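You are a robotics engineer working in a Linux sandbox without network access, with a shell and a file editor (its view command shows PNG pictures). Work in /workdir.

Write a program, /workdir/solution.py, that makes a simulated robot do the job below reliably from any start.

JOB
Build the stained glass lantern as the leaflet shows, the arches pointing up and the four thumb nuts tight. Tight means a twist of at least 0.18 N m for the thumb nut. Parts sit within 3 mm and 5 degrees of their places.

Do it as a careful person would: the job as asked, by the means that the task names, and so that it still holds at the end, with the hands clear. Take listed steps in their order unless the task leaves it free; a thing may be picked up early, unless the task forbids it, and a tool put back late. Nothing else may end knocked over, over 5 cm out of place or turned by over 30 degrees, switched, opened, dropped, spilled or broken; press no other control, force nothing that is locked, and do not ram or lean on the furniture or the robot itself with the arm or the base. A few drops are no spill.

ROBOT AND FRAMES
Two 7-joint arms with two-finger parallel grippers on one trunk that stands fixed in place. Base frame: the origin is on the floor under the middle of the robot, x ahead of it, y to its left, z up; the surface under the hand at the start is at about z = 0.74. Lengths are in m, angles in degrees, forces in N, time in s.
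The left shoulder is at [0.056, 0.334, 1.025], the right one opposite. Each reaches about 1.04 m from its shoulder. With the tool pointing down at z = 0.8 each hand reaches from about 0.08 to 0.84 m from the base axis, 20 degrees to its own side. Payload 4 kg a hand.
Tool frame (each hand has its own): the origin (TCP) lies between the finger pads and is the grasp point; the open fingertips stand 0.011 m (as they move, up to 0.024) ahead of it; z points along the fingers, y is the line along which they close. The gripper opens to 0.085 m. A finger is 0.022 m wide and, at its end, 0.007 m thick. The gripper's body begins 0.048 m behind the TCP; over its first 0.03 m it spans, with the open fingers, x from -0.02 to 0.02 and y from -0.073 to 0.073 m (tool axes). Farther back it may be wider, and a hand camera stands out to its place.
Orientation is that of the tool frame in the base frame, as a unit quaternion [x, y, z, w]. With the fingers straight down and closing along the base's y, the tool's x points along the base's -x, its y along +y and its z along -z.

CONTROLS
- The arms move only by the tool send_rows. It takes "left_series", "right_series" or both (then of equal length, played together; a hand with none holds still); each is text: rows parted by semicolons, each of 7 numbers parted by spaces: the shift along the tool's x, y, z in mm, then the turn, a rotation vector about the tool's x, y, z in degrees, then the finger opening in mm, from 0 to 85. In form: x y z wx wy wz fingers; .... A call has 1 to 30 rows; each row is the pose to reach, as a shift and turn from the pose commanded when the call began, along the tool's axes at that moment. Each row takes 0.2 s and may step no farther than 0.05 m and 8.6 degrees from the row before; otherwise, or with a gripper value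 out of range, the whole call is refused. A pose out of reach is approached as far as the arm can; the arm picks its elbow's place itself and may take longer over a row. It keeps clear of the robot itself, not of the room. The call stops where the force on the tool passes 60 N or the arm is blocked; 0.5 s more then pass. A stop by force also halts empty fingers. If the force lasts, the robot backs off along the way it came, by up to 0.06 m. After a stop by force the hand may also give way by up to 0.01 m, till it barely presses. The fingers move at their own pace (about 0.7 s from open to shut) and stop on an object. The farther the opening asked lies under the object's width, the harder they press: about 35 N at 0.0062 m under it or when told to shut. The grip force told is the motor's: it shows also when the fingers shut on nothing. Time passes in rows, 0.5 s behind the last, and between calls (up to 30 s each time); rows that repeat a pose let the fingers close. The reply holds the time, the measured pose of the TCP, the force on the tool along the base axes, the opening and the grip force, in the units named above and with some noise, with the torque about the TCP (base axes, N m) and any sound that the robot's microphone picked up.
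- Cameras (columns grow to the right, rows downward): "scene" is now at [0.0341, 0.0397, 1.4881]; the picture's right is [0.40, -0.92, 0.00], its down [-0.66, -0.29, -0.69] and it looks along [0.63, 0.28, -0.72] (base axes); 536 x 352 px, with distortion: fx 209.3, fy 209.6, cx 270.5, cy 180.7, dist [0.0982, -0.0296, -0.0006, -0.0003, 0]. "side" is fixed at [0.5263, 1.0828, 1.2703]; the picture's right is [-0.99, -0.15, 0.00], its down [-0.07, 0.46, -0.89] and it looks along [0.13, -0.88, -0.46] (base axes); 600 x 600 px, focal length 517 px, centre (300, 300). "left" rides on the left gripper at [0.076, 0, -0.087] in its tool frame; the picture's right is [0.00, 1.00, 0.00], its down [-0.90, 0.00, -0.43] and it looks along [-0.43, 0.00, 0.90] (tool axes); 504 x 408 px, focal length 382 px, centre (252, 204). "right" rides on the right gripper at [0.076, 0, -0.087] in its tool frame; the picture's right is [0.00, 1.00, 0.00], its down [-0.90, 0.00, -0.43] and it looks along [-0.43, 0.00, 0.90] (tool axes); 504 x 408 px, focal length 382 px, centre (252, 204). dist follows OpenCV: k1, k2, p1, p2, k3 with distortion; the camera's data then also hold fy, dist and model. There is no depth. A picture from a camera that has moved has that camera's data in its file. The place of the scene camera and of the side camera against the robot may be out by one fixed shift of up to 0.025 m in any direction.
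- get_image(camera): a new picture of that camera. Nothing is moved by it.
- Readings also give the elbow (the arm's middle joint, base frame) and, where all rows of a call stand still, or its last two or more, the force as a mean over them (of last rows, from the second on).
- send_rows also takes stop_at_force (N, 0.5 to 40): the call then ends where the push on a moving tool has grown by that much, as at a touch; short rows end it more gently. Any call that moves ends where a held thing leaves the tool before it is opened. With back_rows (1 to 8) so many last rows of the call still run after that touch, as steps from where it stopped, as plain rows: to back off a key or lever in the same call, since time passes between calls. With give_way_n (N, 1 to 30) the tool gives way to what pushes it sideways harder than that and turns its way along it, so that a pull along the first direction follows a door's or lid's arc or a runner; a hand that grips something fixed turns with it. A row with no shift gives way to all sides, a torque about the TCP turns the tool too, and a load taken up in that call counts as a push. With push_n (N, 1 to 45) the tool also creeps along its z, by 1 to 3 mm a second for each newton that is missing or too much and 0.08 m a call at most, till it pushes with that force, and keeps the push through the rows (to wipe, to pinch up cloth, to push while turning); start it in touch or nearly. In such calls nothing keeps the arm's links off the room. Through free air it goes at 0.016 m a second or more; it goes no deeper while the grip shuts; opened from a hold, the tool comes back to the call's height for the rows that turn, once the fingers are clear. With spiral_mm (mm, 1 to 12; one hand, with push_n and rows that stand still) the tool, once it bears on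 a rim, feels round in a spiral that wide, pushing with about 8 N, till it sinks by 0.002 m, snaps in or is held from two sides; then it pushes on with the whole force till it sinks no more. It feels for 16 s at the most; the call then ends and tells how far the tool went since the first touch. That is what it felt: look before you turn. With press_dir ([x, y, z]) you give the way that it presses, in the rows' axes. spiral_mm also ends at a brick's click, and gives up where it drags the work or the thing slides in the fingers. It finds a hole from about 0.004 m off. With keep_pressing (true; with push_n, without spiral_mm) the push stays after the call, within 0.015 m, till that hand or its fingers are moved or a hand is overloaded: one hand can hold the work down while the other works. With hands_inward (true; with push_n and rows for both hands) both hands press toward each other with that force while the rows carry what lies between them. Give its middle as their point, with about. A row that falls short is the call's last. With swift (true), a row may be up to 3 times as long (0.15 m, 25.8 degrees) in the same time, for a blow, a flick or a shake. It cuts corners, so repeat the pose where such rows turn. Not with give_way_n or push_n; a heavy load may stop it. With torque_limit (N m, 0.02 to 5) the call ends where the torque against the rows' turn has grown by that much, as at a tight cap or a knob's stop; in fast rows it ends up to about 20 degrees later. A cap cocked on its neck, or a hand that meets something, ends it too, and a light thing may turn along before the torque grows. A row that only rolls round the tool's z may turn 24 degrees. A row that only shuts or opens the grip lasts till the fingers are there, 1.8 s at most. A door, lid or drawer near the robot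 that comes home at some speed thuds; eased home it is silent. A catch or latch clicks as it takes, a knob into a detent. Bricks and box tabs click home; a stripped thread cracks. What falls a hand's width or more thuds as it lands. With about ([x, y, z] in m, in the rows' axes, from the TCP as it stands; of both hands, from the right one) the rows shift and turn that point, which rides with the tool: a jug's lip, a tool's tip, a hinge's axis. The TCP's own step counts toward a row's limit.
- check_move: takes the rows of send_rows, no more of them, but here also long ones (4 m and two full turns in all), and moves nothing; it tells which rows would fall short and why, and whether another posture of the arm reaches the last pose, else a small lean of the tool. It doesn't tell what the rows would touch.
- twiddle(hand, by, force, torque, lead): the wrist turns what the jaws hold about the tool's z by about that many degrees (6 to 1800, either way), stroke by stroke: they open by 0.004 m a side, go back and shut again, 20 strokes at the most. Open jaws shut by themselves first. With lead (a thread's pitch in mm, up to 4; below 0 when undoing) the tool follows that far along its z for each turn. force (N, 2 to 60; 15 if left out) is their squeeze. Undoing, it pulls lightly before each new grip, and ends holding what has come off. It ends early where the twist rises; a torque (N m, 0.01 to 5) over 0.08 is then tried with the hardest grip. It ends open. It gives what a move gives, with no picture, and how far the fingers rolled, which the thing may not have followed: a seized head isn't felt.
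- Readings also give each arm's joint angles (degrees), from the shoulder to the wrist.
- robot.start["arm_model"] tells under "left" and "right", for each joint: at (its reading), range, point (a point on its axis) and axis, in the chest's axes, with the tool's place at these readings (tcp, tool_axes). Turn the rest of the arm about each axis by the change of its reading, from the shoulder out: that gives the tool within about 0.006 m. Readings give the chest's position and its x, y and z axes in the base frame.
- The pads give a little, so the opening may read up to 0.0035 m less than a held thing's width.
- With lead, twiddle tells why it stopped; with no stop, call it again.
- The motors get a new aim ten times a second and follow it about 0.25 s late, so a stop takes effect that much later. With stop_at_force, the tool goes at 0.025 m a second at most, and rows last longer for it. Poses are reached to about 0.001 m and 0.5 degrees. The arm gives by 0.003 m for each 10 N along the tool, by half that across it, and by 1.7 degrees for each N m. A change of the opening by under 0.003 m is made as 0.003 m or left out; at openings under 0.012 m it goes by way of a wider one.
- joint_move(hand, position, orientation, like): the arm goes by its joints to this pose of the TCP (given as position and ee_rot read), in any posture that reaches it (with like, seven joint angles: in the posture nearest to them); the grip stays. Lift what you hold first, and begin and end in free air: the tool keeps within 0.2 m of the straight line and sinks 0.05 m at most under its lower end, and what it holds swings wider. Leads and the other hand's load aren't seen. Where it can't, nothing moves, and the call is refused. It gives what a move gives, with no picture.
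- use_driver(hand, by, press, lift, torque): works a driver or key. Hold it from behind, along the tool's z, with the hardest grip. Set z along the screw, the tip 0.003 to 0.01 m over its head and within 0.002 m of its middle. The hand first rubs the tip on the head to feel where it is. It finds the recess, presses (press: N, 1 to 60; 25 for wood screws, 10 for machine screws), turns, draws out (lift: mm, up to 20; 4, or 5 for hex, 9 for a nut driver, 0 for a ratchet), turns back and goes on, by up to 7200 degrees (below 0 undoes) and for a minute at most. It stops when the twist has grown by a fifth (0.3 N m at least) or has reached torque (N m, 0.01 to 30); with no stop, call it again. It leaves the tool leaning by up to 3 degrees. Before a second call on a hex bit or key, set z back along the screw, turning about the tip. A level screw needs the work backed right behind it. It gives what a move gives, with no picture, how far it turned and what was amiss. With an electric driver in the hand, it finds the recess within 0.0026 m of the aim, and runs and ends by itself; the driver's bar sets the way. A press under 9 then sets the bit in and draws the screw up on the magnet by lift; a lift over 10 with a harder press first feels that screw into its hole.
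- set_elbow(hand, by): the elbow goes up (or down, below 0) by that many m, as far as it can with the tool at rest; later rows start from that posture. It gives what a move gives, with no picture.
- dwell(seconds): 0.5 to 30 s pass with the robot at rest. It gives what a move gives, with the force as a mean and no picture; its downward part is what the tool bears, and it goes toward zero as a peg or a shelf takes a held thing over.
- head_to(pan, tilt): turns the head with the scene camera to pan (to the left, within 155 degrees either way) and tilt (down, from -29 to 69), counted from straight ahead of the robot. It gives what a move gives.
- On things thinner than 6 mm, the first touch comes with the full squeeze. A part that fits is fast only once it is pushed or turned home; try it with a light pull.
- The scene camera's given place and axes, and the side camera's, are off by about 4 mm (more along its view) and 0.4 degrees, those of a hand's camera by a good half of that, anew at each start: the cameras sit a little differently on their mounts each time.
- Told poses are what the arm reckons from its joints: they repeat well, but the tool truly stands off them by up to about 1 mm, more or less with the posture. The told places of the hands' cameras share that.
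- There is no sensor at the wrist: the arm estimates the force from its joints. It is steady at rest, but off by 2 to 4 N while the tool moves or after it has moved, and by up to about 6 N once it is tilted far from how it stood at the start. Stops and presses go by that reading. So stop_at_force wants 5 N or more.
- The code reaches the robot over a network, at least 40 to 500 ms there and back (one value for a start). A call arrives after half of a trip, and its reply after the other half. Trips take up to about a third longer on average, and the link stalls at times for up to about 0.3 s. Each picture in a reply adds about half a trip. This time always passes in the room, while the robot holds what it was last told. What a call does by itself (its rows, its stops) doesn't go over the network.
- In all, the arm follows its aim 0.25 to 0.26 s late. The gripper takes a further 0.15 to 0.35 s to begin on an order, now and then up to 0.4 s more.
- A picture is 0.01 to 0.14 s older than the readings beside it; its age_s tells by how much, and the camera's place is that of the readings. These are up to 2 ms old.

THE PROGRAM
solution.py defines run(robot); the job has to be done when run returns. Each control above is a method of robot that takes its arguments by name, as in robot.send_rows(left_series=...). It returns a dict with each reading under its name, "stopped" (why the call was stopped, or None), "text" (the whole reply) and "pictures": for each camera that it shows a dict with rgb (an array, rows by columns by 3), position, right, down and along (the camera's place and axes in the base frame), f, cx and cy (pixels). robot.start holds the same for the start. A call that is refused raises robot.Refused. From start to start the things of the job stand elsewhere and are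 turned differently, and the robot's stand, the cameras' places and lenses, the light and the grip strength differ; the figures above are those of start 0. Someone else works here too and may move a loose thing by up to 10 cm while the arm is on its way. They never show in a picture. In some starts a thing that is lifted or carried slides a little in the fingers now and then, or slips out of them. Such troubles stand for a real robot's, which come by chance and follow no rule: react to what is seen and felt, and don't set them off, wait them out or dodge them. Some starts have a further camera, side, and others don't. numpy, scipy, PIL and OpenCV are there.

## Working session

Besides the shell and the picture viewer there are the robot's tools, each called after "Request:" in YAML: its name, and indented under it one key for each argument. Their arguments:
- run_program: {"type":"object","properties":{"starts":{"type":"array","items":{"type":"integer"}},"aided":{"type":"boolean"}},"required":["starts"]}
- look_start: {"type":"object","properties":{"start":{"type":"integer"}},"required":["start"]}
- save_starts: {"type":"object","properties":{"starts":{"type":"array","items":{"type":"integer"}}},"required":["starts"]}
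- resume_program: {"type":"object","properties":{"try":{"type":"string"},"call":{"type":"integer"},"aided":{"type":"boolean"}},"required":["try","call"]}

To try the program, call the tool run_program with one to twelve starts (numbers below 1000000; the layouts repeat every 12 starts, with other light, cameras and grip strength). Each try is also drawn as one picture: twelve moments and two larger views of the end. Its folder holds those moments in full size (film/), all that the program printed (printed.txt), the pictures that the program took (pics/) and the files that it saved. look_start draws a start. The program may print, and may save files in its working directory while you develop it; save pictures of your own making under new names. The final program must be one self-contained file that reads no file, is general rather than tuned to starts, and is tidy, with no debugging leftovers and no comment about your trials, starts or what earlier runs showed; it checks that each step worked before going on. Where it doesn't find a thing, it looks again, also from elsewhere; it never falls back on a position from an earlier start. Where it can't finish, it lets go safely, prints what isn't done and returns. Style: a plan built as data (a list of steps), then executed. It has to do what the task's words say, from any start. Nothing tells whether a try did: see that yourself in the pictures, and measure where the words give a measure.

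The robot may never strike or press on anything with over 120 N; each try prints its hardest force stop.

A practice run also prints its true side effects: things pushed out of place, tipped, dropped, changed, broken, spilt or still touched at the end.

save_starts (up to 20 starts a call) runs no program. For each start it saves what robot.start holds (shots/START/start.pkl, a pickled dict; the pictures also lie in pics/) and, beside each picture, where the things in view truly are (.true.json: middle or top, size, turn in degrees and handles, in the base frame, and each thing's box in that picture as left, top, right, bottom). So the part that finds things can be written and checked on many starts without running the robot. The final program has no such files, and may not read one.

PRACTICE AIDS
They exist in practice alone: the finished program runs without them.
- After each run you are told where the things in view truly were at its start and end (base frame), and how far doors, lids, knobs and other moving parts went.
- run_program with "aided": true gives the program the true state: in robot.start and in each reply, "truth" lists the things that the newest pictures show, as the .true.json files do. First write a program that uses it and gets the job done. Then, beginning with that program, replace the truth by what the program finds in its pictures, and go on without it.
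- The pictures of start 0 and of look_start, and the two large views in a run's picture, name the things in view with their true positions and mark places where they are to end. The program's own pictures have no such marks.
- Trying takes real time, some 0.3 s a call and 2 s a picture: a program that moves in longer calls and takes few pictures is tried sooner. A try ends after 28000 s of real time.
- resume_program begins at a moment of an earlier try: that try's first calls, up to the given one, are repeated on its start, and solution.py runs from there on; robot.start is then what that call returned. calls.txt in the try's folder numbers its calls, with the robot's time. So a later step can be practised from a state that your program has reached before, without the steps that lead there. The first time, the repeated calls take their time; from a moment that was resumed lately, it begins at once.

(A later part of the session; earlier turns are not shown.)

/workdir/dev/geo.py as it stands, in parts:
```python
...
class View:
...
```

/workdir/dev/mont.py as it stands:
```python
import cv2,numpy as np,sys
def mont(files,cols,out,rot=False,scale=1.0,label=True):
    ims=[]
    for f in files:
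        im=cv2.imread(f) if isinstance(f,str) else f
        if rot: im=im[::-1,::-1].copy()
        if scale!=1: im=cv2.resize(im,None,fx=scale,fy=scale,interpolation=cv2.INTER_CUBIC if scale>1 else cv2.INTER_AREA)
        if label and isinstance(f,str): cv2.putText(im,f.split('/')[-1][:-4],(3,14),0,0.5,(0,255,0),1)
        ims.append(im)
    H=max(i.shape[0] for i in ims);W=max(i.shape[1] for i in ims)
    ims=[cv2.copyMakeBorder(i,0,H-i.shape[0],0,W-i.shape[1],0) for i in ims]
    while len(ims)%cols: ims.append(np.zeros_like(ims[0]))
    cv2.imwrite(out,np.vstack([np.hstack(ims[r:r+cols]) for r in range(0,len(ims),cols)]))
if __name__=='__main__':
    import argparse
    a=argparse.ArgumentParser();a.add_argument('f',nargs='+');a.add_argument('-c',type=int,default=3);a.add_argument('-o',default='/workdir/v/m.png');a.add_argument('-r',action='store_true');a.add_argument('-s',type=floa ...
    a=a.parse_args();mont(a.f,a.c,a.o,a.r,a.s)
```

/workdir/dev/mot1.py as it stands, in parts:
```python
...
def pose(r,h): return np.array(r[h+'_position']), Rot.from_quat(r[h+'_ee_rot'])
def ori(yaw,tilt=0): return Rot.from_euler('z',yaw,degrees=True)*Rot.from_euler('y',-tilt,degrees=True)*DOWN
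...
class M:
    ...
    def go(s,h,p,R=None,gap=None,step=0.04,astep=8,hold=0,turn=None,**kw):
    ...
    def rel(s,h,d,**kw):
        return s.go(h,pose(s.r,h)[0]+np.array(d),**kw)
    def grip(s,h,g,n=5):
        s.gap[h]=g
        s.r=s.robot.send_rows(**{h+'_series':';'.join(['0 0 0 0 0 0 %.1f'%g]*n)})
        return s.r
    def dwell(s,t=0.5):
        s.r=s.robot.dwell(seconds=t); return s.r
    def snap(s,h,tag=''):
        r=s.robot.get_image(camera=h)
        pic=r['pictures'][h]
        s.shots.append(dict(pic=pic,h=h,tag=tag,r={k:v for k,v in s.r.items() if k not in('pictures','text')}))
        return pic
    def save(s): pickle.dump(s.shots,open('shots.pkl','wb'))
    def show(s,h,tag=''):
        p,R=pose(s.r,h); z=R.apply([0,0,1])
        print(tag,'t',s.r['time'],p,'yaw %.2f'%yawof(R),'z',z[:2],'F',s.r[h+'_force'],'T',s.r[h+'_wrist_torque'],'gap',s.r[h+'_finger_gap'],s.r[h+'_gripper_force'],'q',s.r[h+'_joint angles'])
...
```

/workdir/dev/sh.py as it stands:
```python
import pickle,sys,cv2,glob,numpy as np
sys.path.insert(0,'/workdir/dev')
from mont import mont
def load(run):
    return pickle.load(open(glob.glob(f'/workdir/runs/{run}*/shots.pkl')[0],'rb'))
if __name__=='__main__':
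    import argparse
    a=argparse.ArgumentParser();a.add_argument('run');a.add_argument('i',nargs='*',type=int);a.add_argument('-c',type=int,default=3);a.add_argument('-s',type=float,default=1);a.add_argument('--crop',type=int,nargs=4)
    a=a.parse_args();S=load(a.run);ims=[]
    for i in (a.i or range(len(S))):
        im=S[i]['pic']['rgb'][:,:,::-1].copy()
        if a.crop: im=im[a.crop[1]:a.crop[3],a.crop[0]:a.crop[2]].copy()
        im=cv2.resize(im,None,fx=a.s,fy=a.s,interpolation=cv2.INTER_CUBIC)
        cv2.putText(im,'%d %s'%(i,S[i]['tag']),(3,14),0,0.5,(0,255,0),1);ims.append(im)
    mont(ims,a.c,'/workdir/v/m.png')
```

View /workdir/v/m.png

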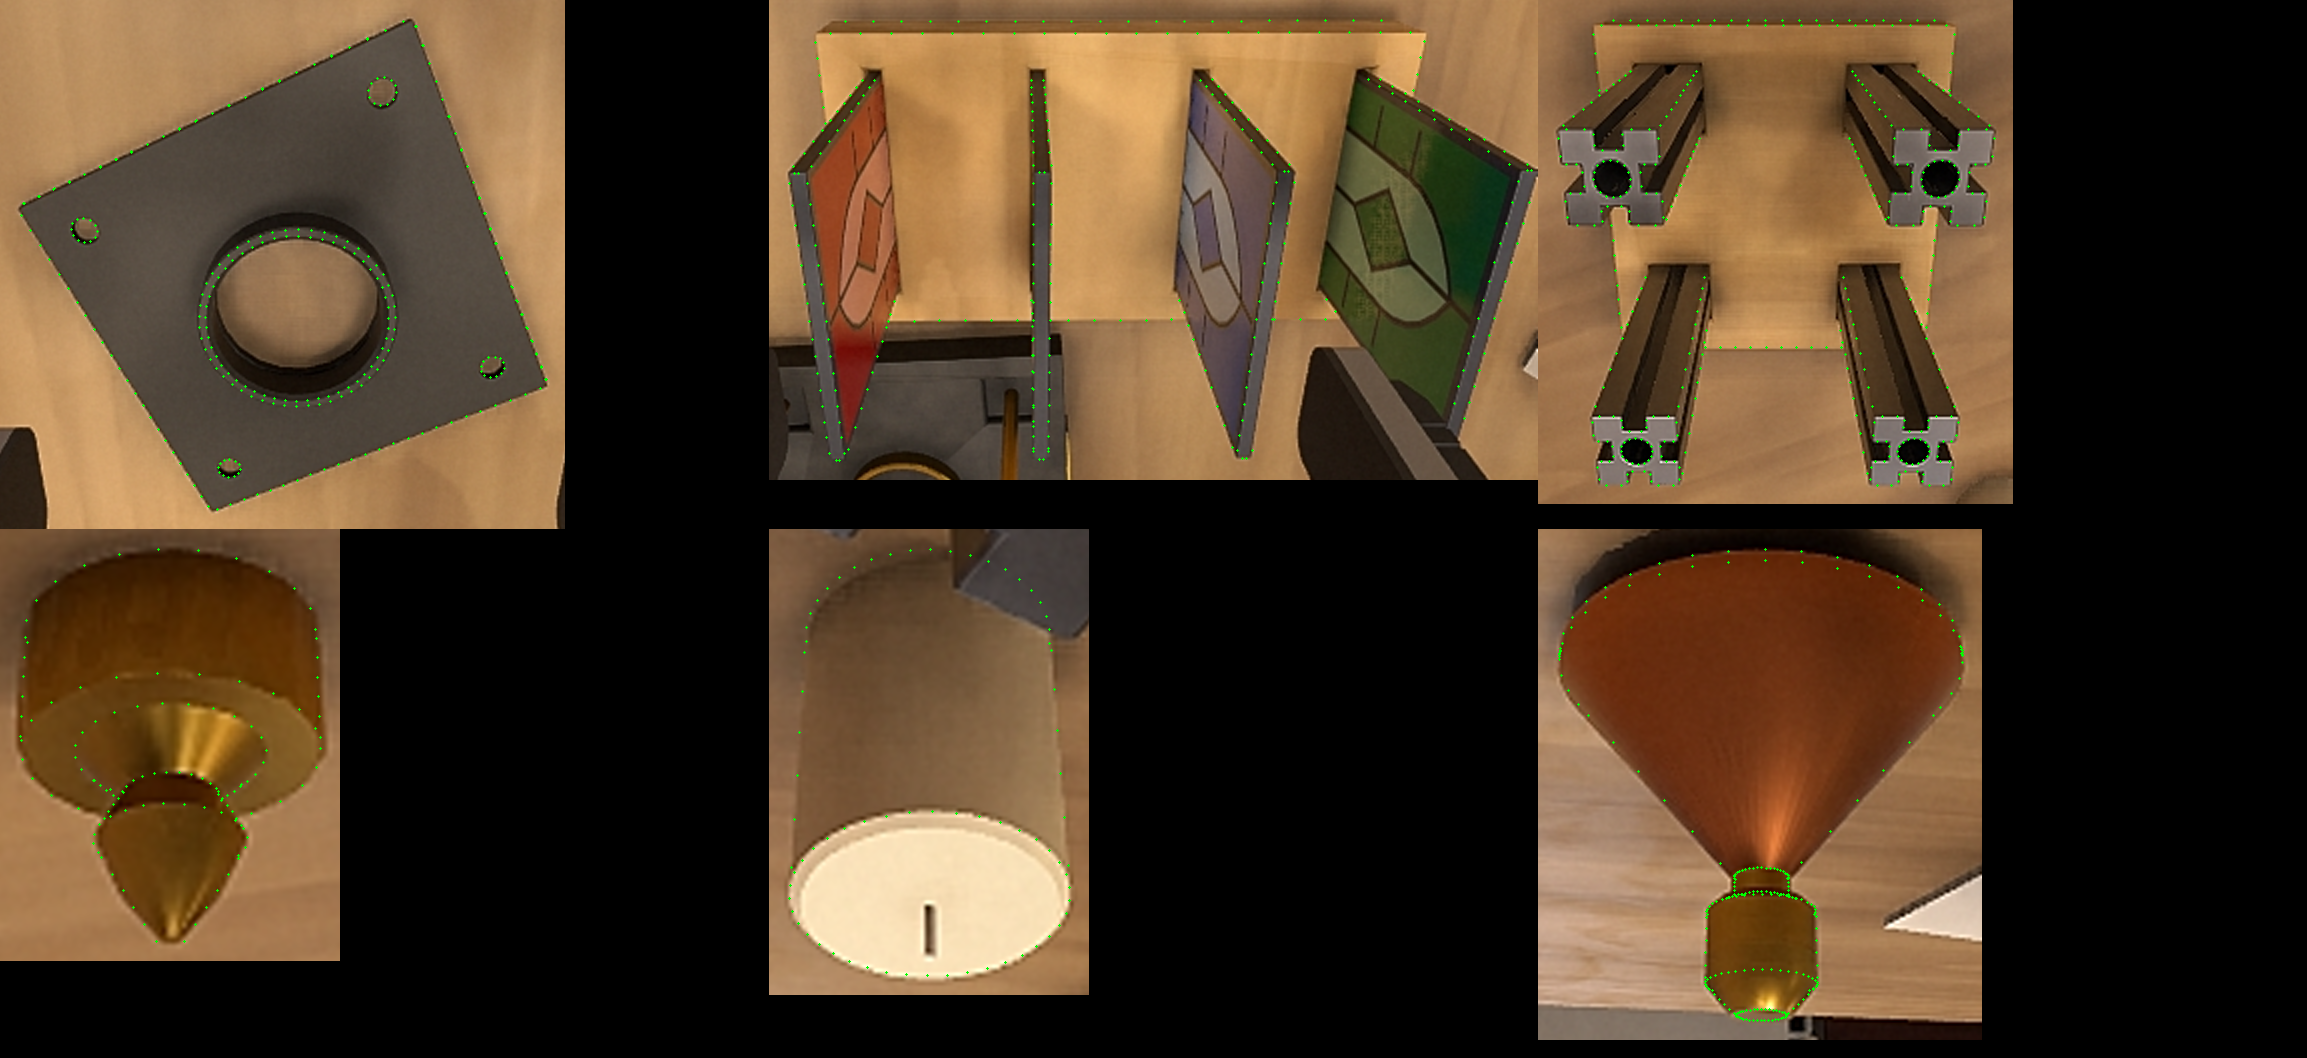

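```bash
cd /workdir; cat dev/mot1.py > solution.py; cat >> solution.py <<'E'
def run(robot):
    m=M(robot); h='left'
    m.go('right',[0.45,-0.22,1.1],ori(-60),hold=1)
    m.go('right',[0.45,-0.12,1.12],ori(-90,-60),hold=1); m.show('right')
    m.go('right',[0.45,-0.06,1.16],ori(-90,-115.5),hold=1); m.show('right')
    m.go(h,[0.45,0.2,0.97],ori(90),hold=2); m.snap('right','y90'); m.show(h)
    m.grip(h,30); m.snap('right','y90 g30'); m.snap(h,'g30'); m.show(h)
    m.grip(h,0); m.snap('right','y90 g0'); m.snap(h,'g0'); m.show(h)
    m.grip(h,55); m.snap('right','y90 g55'); m.snap(h,'g55'); m.show(h)
    m.go(h,[0.45,0.2,0.97],ori(180),hold=2); m.snap('right','y180'); m.show(h)
    m.go('right',[0.45,-0.2,1.12],ori(-90,-60),hold=1)
    m.go('right',[0.4,-0.35,1.05],ori(-90),hold=1)
    B=np.array([0.5473,0.0764,0])
    m.go(h,B+[0,0,0.95],ori(183),gap=62,hold=1); m.show(h)
    m.go(h,B+[0,0,0.83],ori(183),stop_at_force=8); m.show(h)
    m.go(h,B+[0,0,0.781],ori(183),stop_at_force=8); m.show(h); m.snap(h,'ring'); robot.get_image(camera='side')
    m.grip(h,0); m.show(h,'gripped'); m.dwell(); m.show(h)
    m.rel(h,[0,0,0.008],stop_at_force=25); m.dwell(); m.show(h,'lifted'); m.snap(h,'lifted')
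    m.rel(h,[-0.08,0,0],step=0.01); m.dwell(); m.show(h,'moved'); m.snap(h,'moved')
    m.rel(h,[0,0,-0.008],step=0.004); m.dwell(); m.show(h,'down')
    m.grip(h,62)
    m.rel(h,[0,0,0.18])
    # rack
    P=np.array([0.705,0.2152,0])
    m.go(h,P+[0,0,0.92],ori(90),gap=25,hold=1)
    m.go(h,P+[0,0,0.85],ori(90),stop_at_force=8); m.show(h,'pane')
    m.grip(h,0); m.dwell(); m.show(h,'gripped'); m.snap(h,'pane')
    for a in (2,4,6,8):
        R=Rot.from_euler('y',-a,degrees=True)
        m.go(h,P+[0,0,0.754]+R.apply([0,0,0.096]),R*ori(90),hold=1); m.dwell(); m.show(h,'lean %d'%a)
    m.snap(h,'lean')
    m.go(h,P+[0,0,0.85],ori(90),hold=1,astep=2)
    m.grip(h,25); m.rel(h,[0,0,0.1])
    m.save()
E
```

```text
(no output)
```

Request:
run_program:
  starts: [10]
  aided: true

```text
start 10: the program ran to its end; ended at 78 s after 52 calls; force stops 0; side effects: none; picture: runs/006_start10/film.png
truly, at the start (base frame, m): lantern base middle [0.548, 0.075, 0.807], turned 93.0 degrees; corner post middle [0.516, -0.066, 0.801], turned -111.0 degrees; corner post middle [0.492, -0.128, 0.801], turned -111.0 degrees; corner post middle [0.577, -0.09, 0.801], turned -111.0 degrees; corner post middle [0.553, -0.152, 0.801], turned -111.0 degrees; candle middle [0.705, -0.071, 0.765], turned 178.0 degrees; blue pane middle [0.653, 0.215, 0.798], turned -90.0 degrees; red pane middle [0.549, 0.215, 0.798], turned -90.0 degrees; green pane middle [0.705, 0.215, 0.798], turned -90.0 degrees; yellow pane middle [0.601, 0.215, 0.798], turned -90.0 degrees; crown plate middle [0.546, 0.413, 0.749], turned -156.0 degrees; lantern roof middle [0.821, 0.011, 0.775], turned -64.0 degrees; thumb nut middle [0.708, -0.244, 0.754], turned -61.0 degrees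; thumb nut middle [0.58, -0.292, 0.754], turned 143.0 degrees; thumb nut middle [0.882, -0.123, 0.754], turned 153.0 degrees; thumb nut middle [0.694, 0.027, 0.754], turned 66.0 degrees
truly, at the end (base frame, m): lantern base middle [0.472, 0.078, 0.807], turned 93.0 degrees; corner post middle [0.516, -0.066, 0.801], turned -111.0 degrees; corner post middle [0.492, -0.128, 0.801], turned -111.0 degrees; corner post middle [0.577, -0.09, 0.801], turned -111.0 degrees; corner post middle [0.553, -0.152, 0.801], turned -111.0 degrees; candle middle [0.705, -0.071, 0.765], turned 178.0 degrees; blue pane middle [0.65, 0.214, 0.798], turned -90.0 degrees; red pane middle [0.546, 0.214, 0.798], turned -90.0 degrees; green pane middle [0.702, 0.214, 0.798], turned -90.0 degrees; yellow pane middle [0.598, 0.214, 0.798], turned -90.0 degrees; crown plate middle [0.546, 0.413, 0.749], turned -156.0 degrees; lantern roof middle [0.821, 0.011, 0.775], turned -64.0 degrees; thumb nut middle [0.708, -0.244, 0.754], turned -61.0 degrees; thumb nut middle [0.58, -0.292, 0.754], turned 143.0 degrees; thumb nut middle [0.882, -0.123, 0.754], turned 153.0 degrees; thumb nut middle [0.694, 0.027, 0.754], turned 66.0 degrees
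t 22.3 [0.4505 0.2002 0.9697] yaw 179.89 z [-0.004 -0.002] F [-1.2, -1.8, 2.2] T [0.18, -0.17, -0.05] gap 0.0548 0.0 q [17.5, 18.5, -0.8, 98.9, 0.2, 62.8, -18.3]
 t 28.9 [0.5476 0.0761 0.95  ] yaw -176.91 z [-0.0001  0.002 ] F [-0.4, 0.1, 0.8] T [-0.1, -0.11, -0.01] gap 0.0619 0.0 q [27.1, 36.9, -0.7, 72.0, 0.5, 71.2, -30.9]
 t 34.3 [0.5482 0.0768 0.8301] yaw -176.91 z [-0.0001  0.002 ] F [0.2, -0.9, 3.3] T [0.18, 0.12, 0.14] gap 0.0619 0.0 q [27.1, 44.6, -0.5, 81.3, 0.6, 54.1, -30.9]
 t 36.9 [0.5464 0.0771 0.7805] yaw -176.91 z [-0.0001  0.002 ] F [1.1, -1.0, 2.7] T [0.04, 0.21, -0.02] gap 0.0619 0.2 q [27.2, 48.8, -0.4, 83.6, 0.6, 47.7, -30.9]
gripped t 39.5 [0.5468 0.0747 0.7814] yaw -177.02 z [ 0.0021 -0.0039] F [1.8, -4.4, 1.5] T [0.13, 0.4, 0.19] gap 0.0481 44.5 q [27.1, 48.7, -0.6, 83.6, 0.5, 47.5, -30.7]
 t 40.6 [0.5468 0.0747 0.7813] yaw -177.02 z [ 0.0021 -0.0039] F [2.0, -4.9, 1.5] T [0.38, 0.42, 0.11] gap 0.0481 44.5 q [27.1, 48.7, -0.6, 83.6, 0.4, 47.5, -30.7]
lifted t 42.6 [0.5454 0.0765 0.7817] yaw -177.02 z [-0.004  -0.0001] F [4.9, -6.5, -10.6] T [0.46, 0.52, 0.09] gap 0.0481 44.7 q [27.0, 48.7, -0.6, 83.6, 0.4, 47.9, -30.7]
moved t 46.4 [0.4657 0.0773 0.78  ] yaw -177.02 z [-0.004   0.0019] F [0.5, 0.4, -18.5] T [-0.26, 0.24, -0.02] gap 0.0481 44.5 q [31.5, 42.4, -0.4, 99.0, 0.3, 38.9, -35.0]
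down t 48.9 [0.466  0.0772 0.7797] yaw -177.02 z [-0.002  -0.0001] F [-4.6, 3.3, 1.9] T [0.01, 0.21, 0.2] gap 0.0481 44.6 q [31.5, 42.4, -0.4, 99.2, 0.3, 38.6, -35.0]
pane t 59.7 [0.7056 0.2157 0.8505] yaw 90.08 z [ 0.     -0.0028] F [1.3, -1.1, 2.4] T [0.09, 0.14, 0.06] gap 0.0248 0.0 q [3.4, 58.8, -18.1, 49.0, 15.8, 74.1, 72.4]
gripped t 63.1 [0.7053 0.2156 0.8497] yaw 90.08 z [-0.0028  0.0057] F [1.2, -1.3, 1.1] T [0.1, 0.18, 0.09] gap 0.004 40.9 q [3.8, 59.0, -17.8, 48.6, 16.1, 74.5, 72.2]
lean 2 t 65.4 [0.7018 0.2153 0.8501] yaw 90.17 z [ 0.0354 -0.0042] F [1.3, -2.2, 1.8] T [0.23, 0.26, 0.04] gap 0.004 41.7 q [3.1, 56.6, -18.0, 54.1, 16.3, 69.4, 71.3]
lean 4 t 67.5 [0.6981 0.2154 0.8499] yaw 89.68 z [ 0.0706 -0.0002] F [1.5, -1.8, 2.3] T [0.09, 0.31, 0.01] gap 0.004 41.1 q [2.9, 54.4, -17.9, 59.0, 17.0, 64.8, 70.4]
lean 6 t 69.7 [0.695  0.215  0.8498] yaw 89.99 z [0.0975 0.0042] F [3.3, -0.2, 2.3] T [-0.03, 0.57, -0.06] gap 0.004 41.7 q [2.9, 53.0, -17.6, 62.2, 17.5, 61.7, 69.2]
lean 8 t 71.8 [0.6916 0.2148 0.8516] yaw 89.92 z [ 0.1299 -0.0001] F [4.9, 0.3, 5.5] T [0.17, 1.02, -0.19] gap 0.0044 41.7 q [2.8, 51.1, -17.4, 66.1, 18.0, 57.9, 68.3]
```

```bash
cd /workdir; cut -c1-150 runs/006*/printed.txt | head -12;  python3 dev/sh.py 006 -c 4
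```

```text
 t 5.0 [ 0.4499 -0.1197  1.1194] yaw -89.85 z [-0.0032  0.8653] F [-2.3, 0.7, 1.0] T [-0.01, -0.54, -0.44] gap 0.0853 0.0 q [-27.7, 18.7, -25.2, 101.9
 t 7.2 [ 0.45   -0.0599  1.1601] yaw -89.98 z [-0.0016  0.9019] F [-2.1, -1.2, -0.6] T [0.25, -0.42, -0.34] gap 0.0853 0.1 q [-27.5, 52.5, -38.3, 116.
 t 10.7 [0.4496 0.2002 0.9702] yaw 89.92 z [-0.     -0.0028] F [1.2, -0.8, 2.7] T [-0.04, 0.19, 0.1] gap 0.0853 0.0 q [4.1, 19.5, -18.8, 98.7, 6.8, 62
 t 13.1 [0.4496 0.2002 0.9701] yaw 89.92 z [-0.     -0.0028] F [1.2, -0.7, 2.8] T [-0.04, 0.19, 0.11] gap 0.0296 0.0 q [4.1, 19.5, -18.8, 98.7, 6.8, 6
 t 15.7 [0.4496 0.2002 0.9701] yaw 89.92 z [-0.     -0.0028] F [1.4, -0.7, 2.7] T [-0.04, 0.21, 0.12] gap 0.0 36.3 q [4.1, 19.5, -18.8, 98.7, 6.8, 62.
 t 18.4 [0.4496 0.2002 0.9701] yaw 89.92 z [-0.     -0.0028] F [1.3, -0.8, 2.8] T [-0.03, 0.2, 0.12] gap 0.0548 0.0 q [4.1, 19.5, -18.8, 98.7, 6.8, 62
 t 22.3 [0.4505 0.2002 0.9697] yaw 179.89 z [-0.004 -0.002] F [-1.2, -1.8, 2.2] T [0.18, -0.17, -0.05] gap 0.0548 0.0 q [17.5, 18.5, -0.8, 98.9, 0.2, 
 t 28.9 [0.5476 0.0761 0.95  ] yaw -176.91 z [-0.0001  0.002 ] F [-0.4, 0.1, 0.8] T [-0.1, -0.11, -0.01] gap 0.0619 0.0 q [27.1, 36.9, -0.7, 72.0, 0.5
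 t 34.3 [0.5482 0.0768 0.8301] yaw -176.91 z [-0.0001  0.002 ] F [0.2, -0.9, 3.3] T [0.18, 0.12, 0.14] gap 0.0619 0.0 q [27.1, 44.6, -0.5, 81.3, 0.6, 
 t 36.9 [0.5464 0.0771 0.7805] yaw -176.91 z [-0.0001  0.002 ] F [1.1, -1.0, 2.7] T [0.04, 0.21, -0.02] gap 0.0619 0.2 q [27.2, 48.8, -0.4, 83.6, 0.6,
gripped t 39.5 [0.5468 0.0747 0.7814] yaw -177.02 z [ 0.0021 -0.0039] F [1.8, -4.4, 1.5] T [0.13, 0.4, 0.19] gap 0.0481 44.5 q [27.1, 48.7, -0.6, 83.6
 t 40.6 [0.5468 0.0747 0.7813] yaw -177.02 z [ 0.0021 -0.0039] F [2.0, -4.9, 1.5] T [0.38, 0.42, 0.11] gap 0.0481 44.5 q [27.1, 48.7, -0.6, 83.6, 0.4,
```

View /workdir/v/m.png

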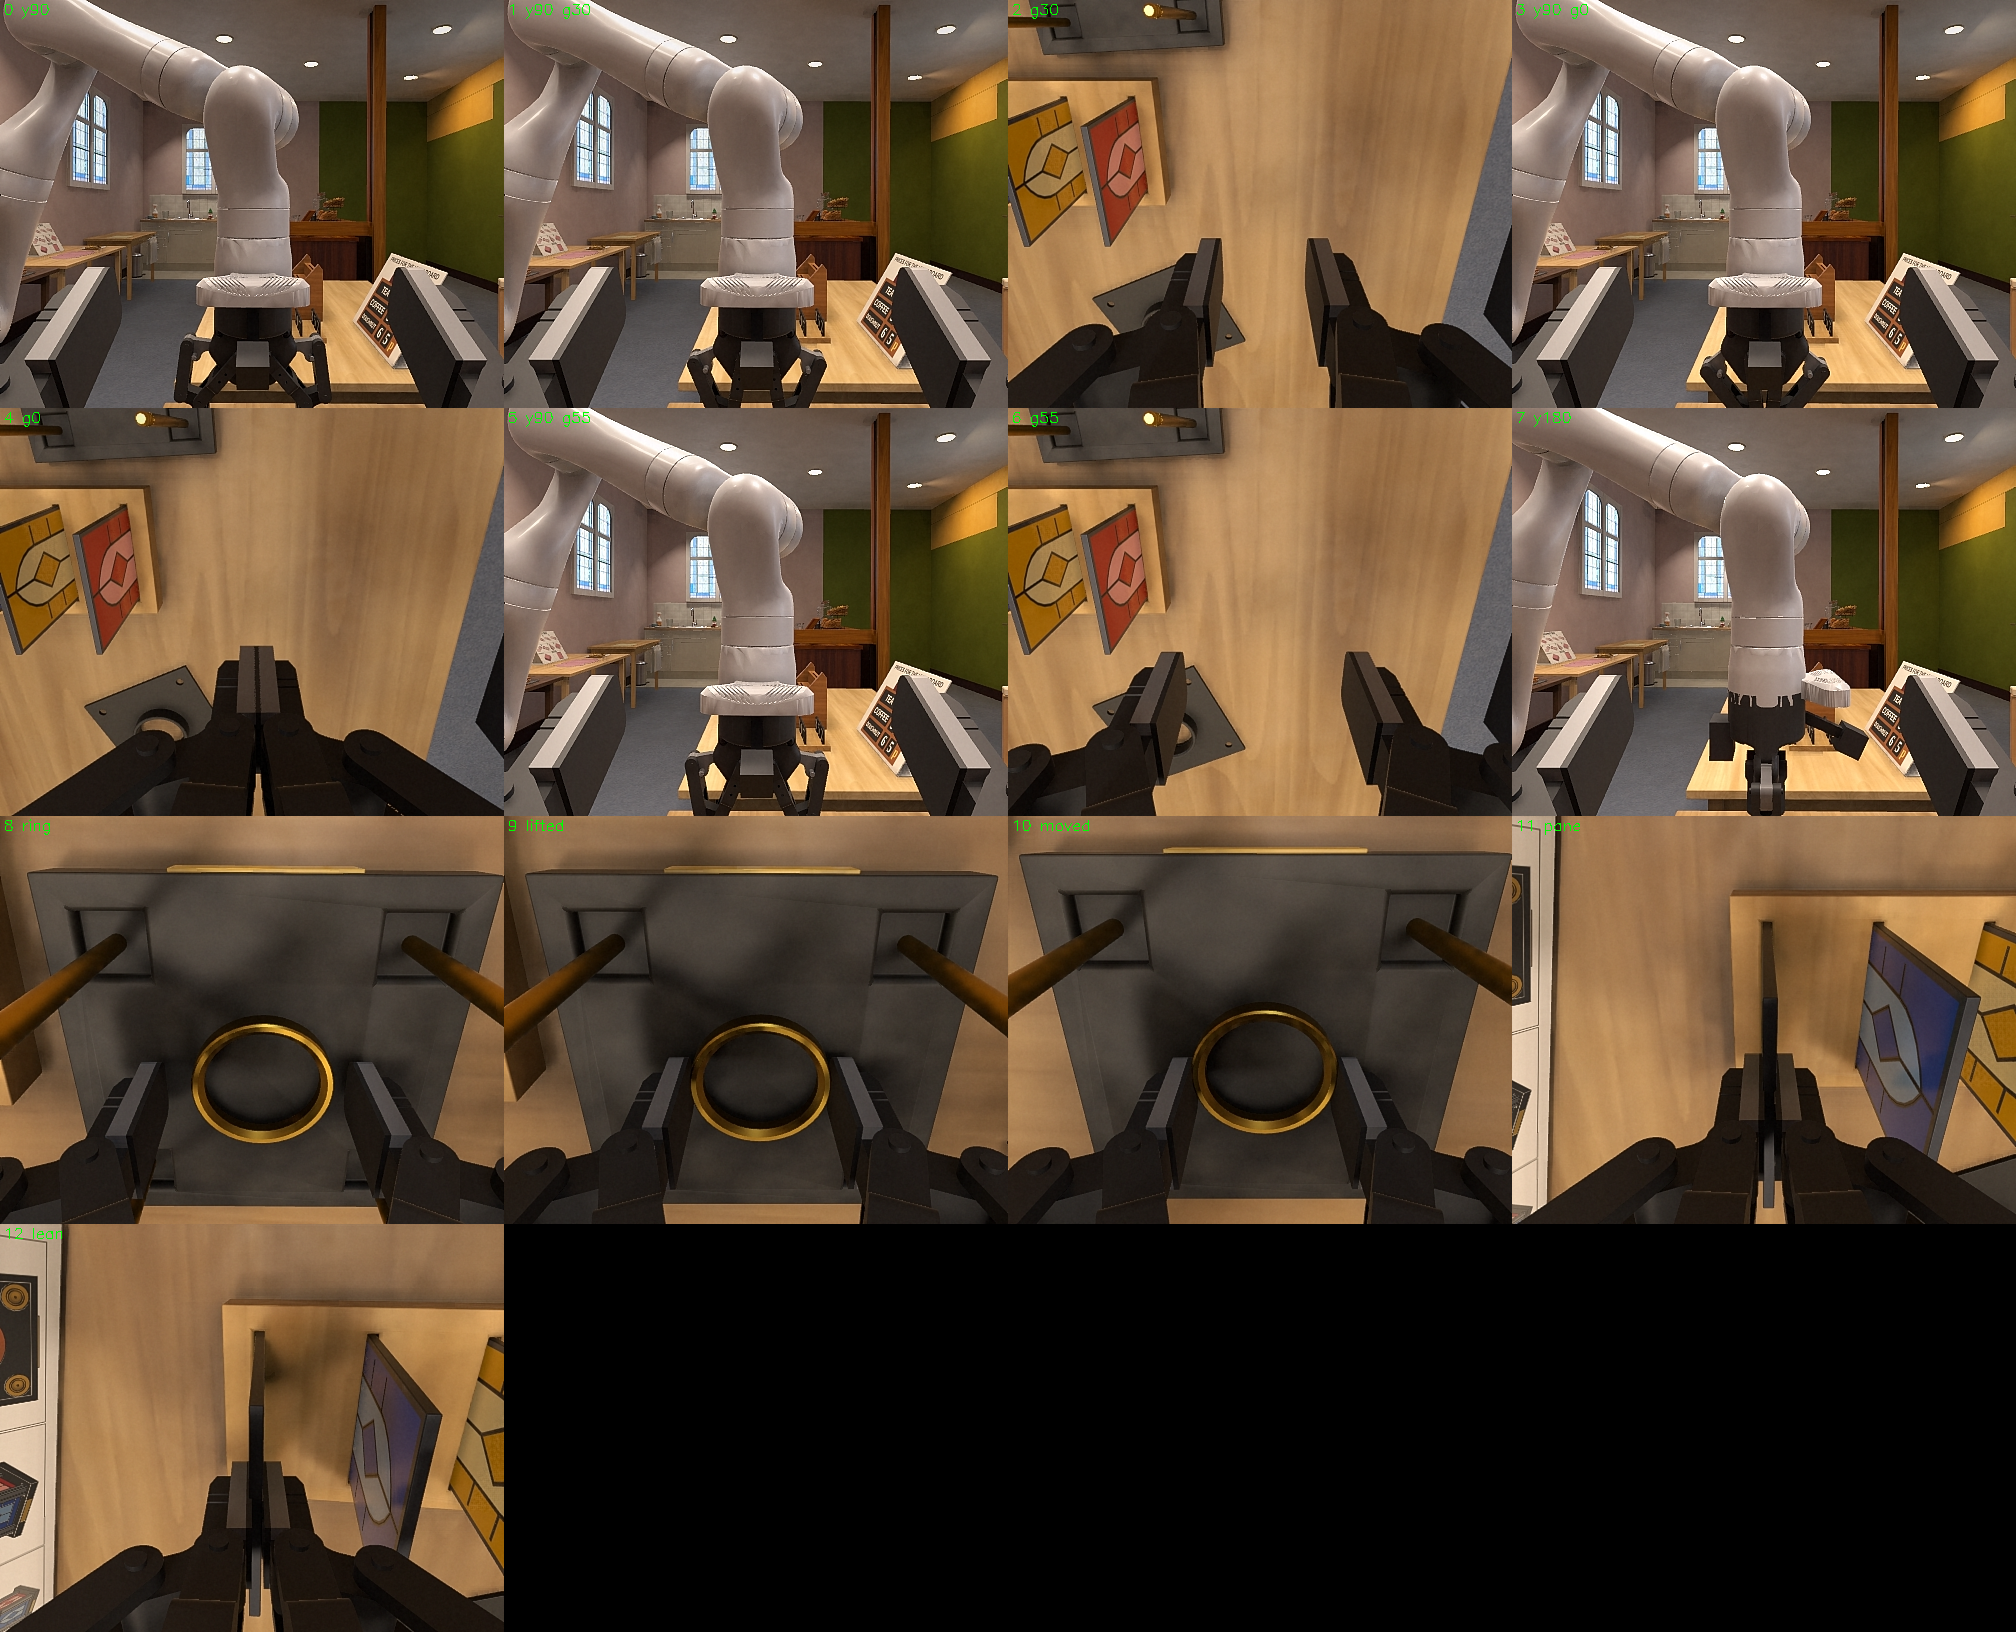

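View /workdir/runs/006_start10/film.png

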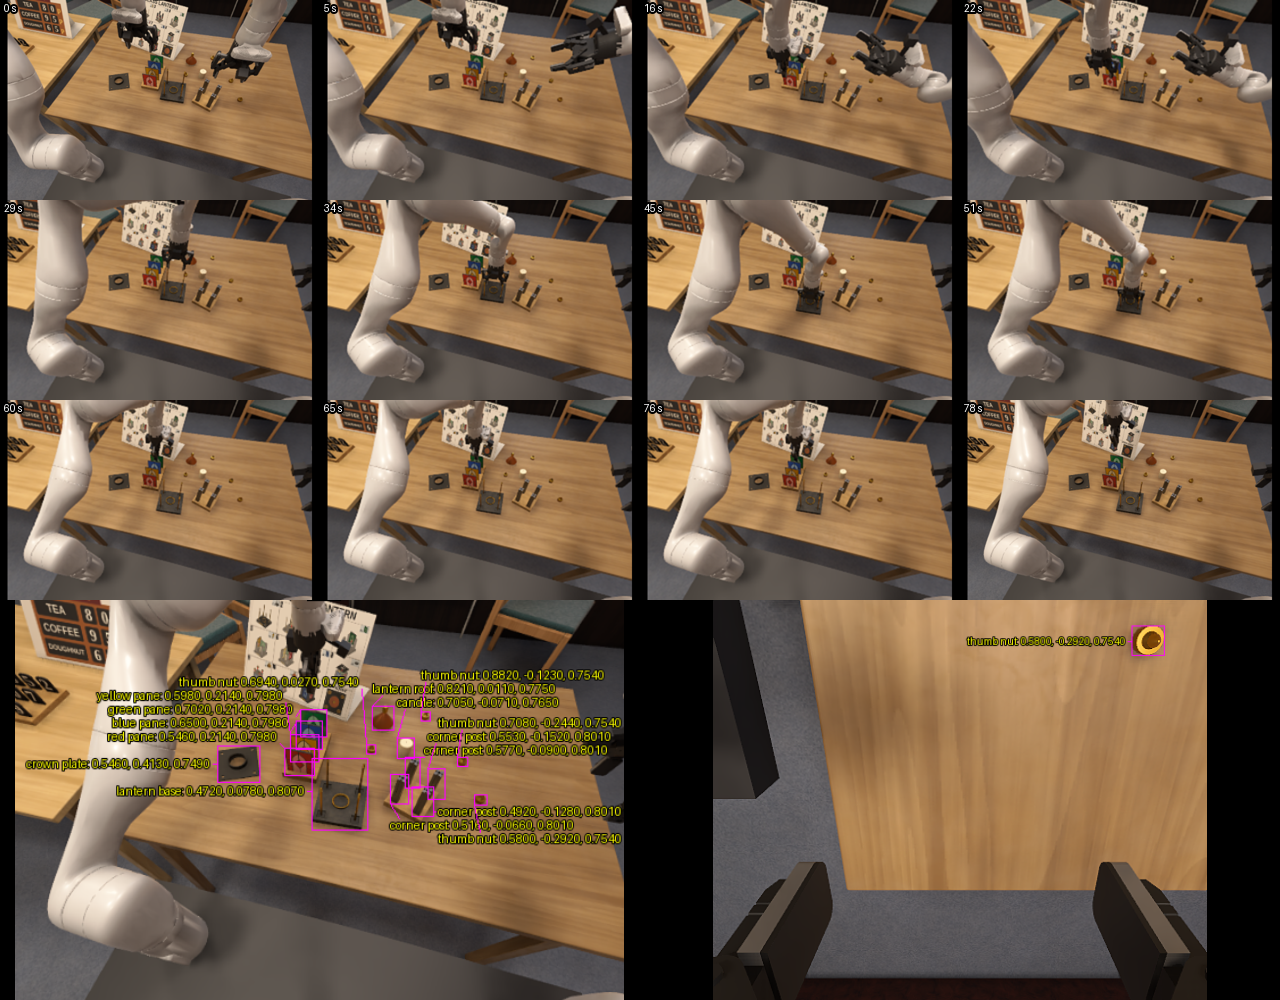

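```bash
cd /workdir; cat dev/mot1.py > solution.py; cat >> solution.py <<'E'
def run(robot):
    m=M(robot); h='left'
    m.go(h,[0.5,0.1,1.0],ori(60),hold=1); m.go(h,[0.52,0.05,1.0],ori(150),hold=1)
    rng=np.random.default_rng(0)
    p0,R0=pose(m.r,h); c=np.zeros(3); log=[]
    def step(ds,tag,**kw):
        nonlocal c
        m.r=robot.send_rows(left_series=';'.join('%.2f %.2f %.2f 0 0 0 85'%tuple(d) for d in ds),**kw); c=c+np.round(ds[-1],2)
        p,R=pose(m.r,h); e=R0.inv().apply(p-p0)*1000-c; w=np.degrees((R0.inv()*R).as_rotvec())
        log.append((tag,e,w)); print(tag,np.round(ds[-1],2),e.round(2),w.round(2),m.r[h+'_force'])
    for k in range(8):
        step([np.r_[rng.normal(0,1.5,2),-6]],'up')
        step([np.array([0,0,1.]),np.array([0,0,2.])],'d2')
        step([np.array([0,0,4.])],'d4')
    for k in range(6):
        step([np.r_[rng.normal(0,1.5,2),-6]]*3,'uphold')
        step([np.array([0,0,.5*i]) for i in range(1,7)],'slow3')
        step([np.array([0,0,3.])]*3,'d3hold')
    for k in range(5):
        step([np.r_[rng.normal(0,.3,2),0]],'tiny')
    t=time.time()
    print(robot.check_move(left_series='300 0 0 0 0 0 85;-400 0 0 0 0 0 85; 0 0 0 0 0 300 85'))
    step([np.array([0,0,5.])],'force',stop_at_force=8)
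    step([np.array([0,0,-5.])],'force',stop_at_force=8)
    step([np.array([0,0,5.])],'give',give_way_n=4)
    print(m.r['text'])
E
python3 - <<'E'
import sys;sys.path.insert(0,'/workdir/dev')
from geo import *
S=load('006')
def bp(i,pts):
    s=S[i];v=View(s);p=np.array(s['r']['left_position'])*1000;R=Rot.from_quat(s['r']['left_ee_rot'])
    for u in pts:
        d=v.A0.T@np.r_[(np.array(u)-v.c)/v.f,1]; t=(p[1]-v.p0[1])/d[1]; print(u,R.inv().apply(v.p0+t*d-p).round(0))
print('side');bp(7,[(216,300),(293,300),(197,320),(197,350),(353,335),(340,352),(320,335),(335,315),(340,275),(338,295),(233,370),(275,370)])
print('open');bp(0,[(176,400),(180,340),(331,400),(325,340),(215,320),(292,320)])
print('closed');bp(3,[(188,365),(200,395),(322,365),(310,395)])
E
```

```text
side
(216, 300) [ -35.    0. -128.]
(293, 300) [  40.    0. -129.]
(197, 320) [ -54.    0. -108.]
(197, 350) [-53.   0. -79.]
(353, 335) [ 98.  -0. -95.]
(340, 352) [ 86.  -0. -78.]
(320, 335) [ 66.   0. -95.]
(335, 315) [  81.    0. -114.]
(340, 275) [  85.    0. -153.]
(338, 295) [  83.    0. -134.]
(233, 370) [-18.   0. -60.]
(275, 370) [ 23.   0. -60.]
open
(176, 400) [  0.  72. -30.]
(180, 340) [  0.  69. -88.]
(331, 400) [ -0. -78. -31.]
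(325, 340) [  0. -72. -89.]
(215, 320) [   0.   35. -108.]
(292, 320) [   0.  -40. -108.]
closed
(188, 365) [  0.  61. -64.]
(200, 395) [  0.  49. -35.]
(322, 365) [  0. -70. -65.]
(310, 395) [  0. -58. -36.]
```

Request:
run_program:
  starts: [22]
  aided: true

```text
start 22: the program ran to its end; ended at 56 s after 53 calls; force stops 0; side effects: none; picture: runs/007_start22/film.png
truly, at the start (base frame, m): lantern base middle [0.548, 0.075, 0.807], turned 93.0 degrees; corner post middle [0.516, -0.066, 0.801], turned -111.0 degrees; corner post middle [0.492, -0.128, 0.801], turned -111.0 degrees; corner post middle [0.577, -0.09, 0.801], turned -111.0 degrees; corner post middle [0.553, -0.152, 0.801], turned -111.0 degrees; candle middle [0.705, -0.071, 0.765], turned 178.0 degrees; blue pane middle [0.653, 0.215, 0.798], turned -90.0 degrees; red pane middle [0.549, 0.215, 0.798], turned -90.0 degrees; green pane middle [0.705, 0.215, 0.798], turned -90.0 degrees; yellow pane middle [0.601, 0.215, 0.798], turned -90.0 degrees; crown plate middle [0.546, 0.413, 0.749], turned -156.0 degrees; lantern roof middle [0.821, 0.011, 0.775], turned -64.0 degrees; thumb nut middle [0.708, -0.244, 0.754], turned -61.0 degrees; thumb nut middle [0.58, -0.292, 0.754], turned 143.0 degrees; thumb nut middle [0.882, -0.123, 0.754], turned 153.0 degrees; thumb nut middle [0.694, 0.027, 0.754], turned 66.0 degrees
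truly, at the end (base frame, m): lantern base middle [0.548, 0.075, 0.807], turned 93.0 degrees; corner post middle [0.516, -0.066, 0.801], turned -111.0 degrees; corner post middle [0.492, -0.128, 0.801], turned -111.0 degrees; corner post middle [0.577, -0.09, 0.801], turned -111.0 degrees; corner post middle [0.553, -0.152, 0.801], turned -111.0 degrees; candle middle [0.705, -0.071, 0.765], turned 178.0 degrees; blue pane middle [0.653, 0.215, 0.798], turned -90.0 degrees; red pane middle [0.549, 0.215, 0.798], turned -90.0 degrees; green pane middle [0.705, 0.215, 0.798], turned -90.0 degrees; yellow pane middle [0.601, 0.215, 0.798], turned -90.0 degrees; crown plate middle [0.546, 0.413, 0.749], turned -156.0 degrees; lantern roof middle [0.821, 0.011, 0.775], turned -64.0 degrees; thumb nut middle [0.708, -0.244, 0.754], turned -61.0 degrees; thumb nut middle [0.58, -0.292, 0.754], turned 143.0 degrees; thumb nut middle [0.882, -0.123, 0.754], turned 153.0 degrees; thumb nut middle [0.694, 0.027, 0.754], turned 66.0 degrees
 0, 'foot_top_z': [0.74, 0.79]}, {'name': 'blue pane', 'centre': [0.653, 0.215, 0.798], 'size': [0.079, 0.004, 0.104], 'yaw': -90.0, 'tilt': 0, 'foot_top_z': [0.746, 0.85]}, {'name': 'red pane', 'centre': [0.549, 0.215, 0.798], 'size': [0.079, 0.004, 0.104], 'yaw': -90.0, 'tilt': 0, 'foot_top_z': [0.746, 0.85]}, {'name': 'green pane', 'centre': [0.705, 0.215, 0.798], 'size': [0.079, 0.004, 0.104], 'yaw': -90.0, 'tilt': 0, 'foot_top_z': [0.746, 0.85]}, {'name': 'yellow pane', 'centre': [0.601, 0.215, 0.798], 'size': [0.079, 0.004, 0.104], 'yaw': -90.0, 'tilt': 0, 'foot_top_z': [0.746, 0.85]}, {'name': 'crown plate', 'centre': [0.546, 0.413, 0.749], 'size': [0.12, 0.12, 0.018], 'yaw': -156.0, 'tilt': 0, 'foot_top_z': [0.74, 0.758]}, {'name': 'lantern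 roof', 'centre': [0.821, 0.011, 0.775], 'size': [0.072, 0.072, 0.071], 'yaw': -64.0, 'tilt': 0, 'foot_top_z': [0.74, 0.811]}, {'name': 'thumb nut', 'centre': [0.708, -0.244, 0.754], 'size': [0.026, 0.026, 0.029], 'yaw': -61.0, 'tilt': 0, 'foot_top_z': [0.74, 0.769]}, {'name': 'thumb nut', 'centre': [0.58, -0.292, 0.754], 'size': [0.026, 0.026, 0.029], 'yaw': 143.0, 'tilt': 0, 'foot_top_z': [0.74, 0.769]}, {'name': 'thumb nut', 'centre': [0.882, -0.123, 0.754], 'size': [0.026, 0.026, 0.029], 'yaw': 153.0, 'tilt': 0, 'foot_top_z': [0.74, 0.769]}, {'name': 'thumb nut', 'centre': [0.694, 0.027, 0.754], 'size': [0.026, 0.026, 0.029], 'yaw': 66.0, 'tilt': 0, 'foot_top_z': [0.74, 0.769]}], 'pictures': {}}
force [0. 0. 5.] [-0.12  0.23  0.21] [ 0.   -0.    0.11] [0.3, -0.3, 1.2]
force [ 0.  0. -5.] [-0.31  0.14 -0.09] [ 0.   -0.    0.11] [0.3, 0.1, 0.9]
give [0. 0. 5.] [ 0.03  0.49 -0.19] [ 0.   -0.    0.11] [-0.3, 0.1, 1.4]
time: 55.5
left_position: [0.5142, 0.0526, 0.9955]
left_ee_rot: [0.966, -0.26, -0.001, 0.003]
left_force: [-0.3, 0.1, 1.4]
left_wrist_torque: [-0.06, 0.01, 0.13]
left_finger_gap: 0.0853
left_gripper_force: 0.1
left_joint angles: [20.2, 34.3, -19.9, 70.5, 10.9, 77.1, -9.2]
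left_elbow: [0.2829, 0.2541, 1.3741]
right_position: [0.5003, -0.2125, 1.0322]
right_ee_rot: [0.0, 1.0, 0.0, 0.0]
right_force: [-0.2, -0.6, -0.5]
right_wrist_torque: [0.19, -0.2, -0.06]
right_finger_gap: 0.0853
right_gripper_force: 0.0
right_joint angles: [-18.3, 30.3, -54.7, 81.7, 24.7, 80.6, 143.3]
right_elbow: [0.2549, -0.4029, 1.391]
left joints allow a turn about the tool's z of: [210.0, -210.0]
chest position: [-0.0, -0.0001, 1.0248]
chest axes: [[1.0, 0.0, 0.0], [0.0, 1.0, 0.0], [0.0, 0.0, 1.0]]
head pan, tilt: [19.8, 53.6]
```

```bash
cd /workdir; cut -c1-900 runs/007*/printed.txt | head -30
```

```text
up [ 0.19 -0.2  -6.  ] [-0.5  0.3  0.7] [ 0.   -0.    0.11] [0.2, 0.0, 0.0]
d2 [0. 0. 2.] [-0.11  0.18 -0.2 ] [ 0.   -0.    0.11] [-0.2, 0.1, -0.6]
d4 [0. 0. 4.] [-0.45  0.35  0.1 ] [-0.03 -0.11  0.11] [-1.1, 0.5, 1.9]
up [ 0.96  0.16 -6.  ] [-0.05  0.59  0.  ] [ 0.   -0.    0.11] [-0.1, 0.8, 0.3]
d2 [0. 0. 2.] [0.21 0.43 0.4 ] [ 0.   -0.    0.11] [-0.4, 1.3, 1.2]
d4 [0. 0. 4.] [-0.24  0.2   0.7 ] [-0.03 -0.11  0.11] [-0.9, 0.9, 1.2]
up [-0.8   0.54 -6.  ] [0.07 0.68 0.21] [ 0.   -0.    0.11] [-1.3, 0.0, 0.7]
d2 [0. 0. 2.] [ 0.21  0.7  -0.09] [ 0.   -0.    0.11] [-1.5, -0.2, 0.4]
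d4 [0. 0. 4.] [-0.72  0.06  0.2 ] [-0.03 -0.11  0.11] [-0.8, 0.5, 1.0]
up [ 1.96  1.42 -6.  ] [-0.24  0.5   0.01] [ 0.   -0.    0.11] [-0.2, 1.2, 0.8]
d2 [0. 0. 2.] [-0.25  0.27 -0.19] [ 0.   -0.    0.11] [-0.5, 0.8, 1.2]
d4 [0. 0. 4.] [-0.34  0.29  0.71] [-0.03 -0.11  0.11] [-1.1, 0.2, 0.8]
up [-1.06 -1.9  -6.  ] [-0.27 -0.09  0.2 ] [ 0.   -0.    0.11] [-0.5, 0.3, 1.7]
d2 [0. 0. 2.] [-0.04  0.11  0.5 ] [ 0.   -0.    0.11] [0.7, 1.0, 2.3]
d4 [0. 0. 4.] [-0.27 -0.13  0.2 ] [-0.03 -0.11  0.11] [0.2, 0.5, 3.0]
up [-0.93  0.06 -6.  ] [ 0.04  0.79 -0.39] [ 0.   -0.    0.11] [0.2, 0.1, 1.6]
d2 [0. 0. 2.] [0.12 0.5  0.1 ] [ 0.   -0.    0.11] [0.0, -0.2, 2.8]
d4 [0. 0. 4.] [-0.01  0.66  0.2 ] [-0.03 -0.11  0.11] [0.8, 0.5, 2.8]
up [-3.49 -0.33 -6.  ] [0.09 0.56 0.5 ] [ 0.   -0.    0.11] [0.2, -0.1, 0.9]
d2 [0. 0. 2.] [-0.66  0.64 -0.1 ] [ 0.   -0.    0.11] [-0.1, 0.3, 1.6]
d4 [0. 0. 4.] [-0.67  0.39  0.7 ] [-0.03 -0.11  0.11] [-0.3, 0.7, 2.2]
up [-1.87 -1.1  -6.  ] [-0.21  0.5  -0.1 ] [ 0.   -0.    0.11] [-0.1, 1.7, -1.0]
d2 [0. 0. 2.] [-0.18  0.34  0.4 ] [-0.03 -0.11  0.11] [-0.3, 1.6, 0.0]
d4 [0. 0. 4.] [-0.22  0.23  0.59] [ 0.   -0.    0.11] [0.0, 2.0, 0.8]
uphold [-0.82 -0.47 -6.  ] [-0.05  0.42 -0.21] [ 0.   -0.    0.11] [0.4, 2.0, 1.0]
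slow3 [0. 0. 3.] [-0.5   0.43  0.29] [-0.03 -0.11  0.11] [0.0, 1.0, 2.5]
d3hold [0. 0. 3.] [-0.27  0.4   0.09] [ 0.   -0.    0.11] [-0.3, 0.5, 2.5]
uphold [ 0.62  1.56 -6.  ] [-0.22  0.45  0.3 ] [ 0.   -0.    0.11] [0.1, 1.5, 1.1]
slow3 [0. 0. 3.] [-0.27  0.34 -0.2 ] [ 0.   -0.    0.11] [-0.6, 0.9, 2.3]
d3hold [0. 0. 3.] [-0.4   0.29 -0.1 ] [ 0.   -0.    0.11] [-0.2, 0.4, 2.1]
```

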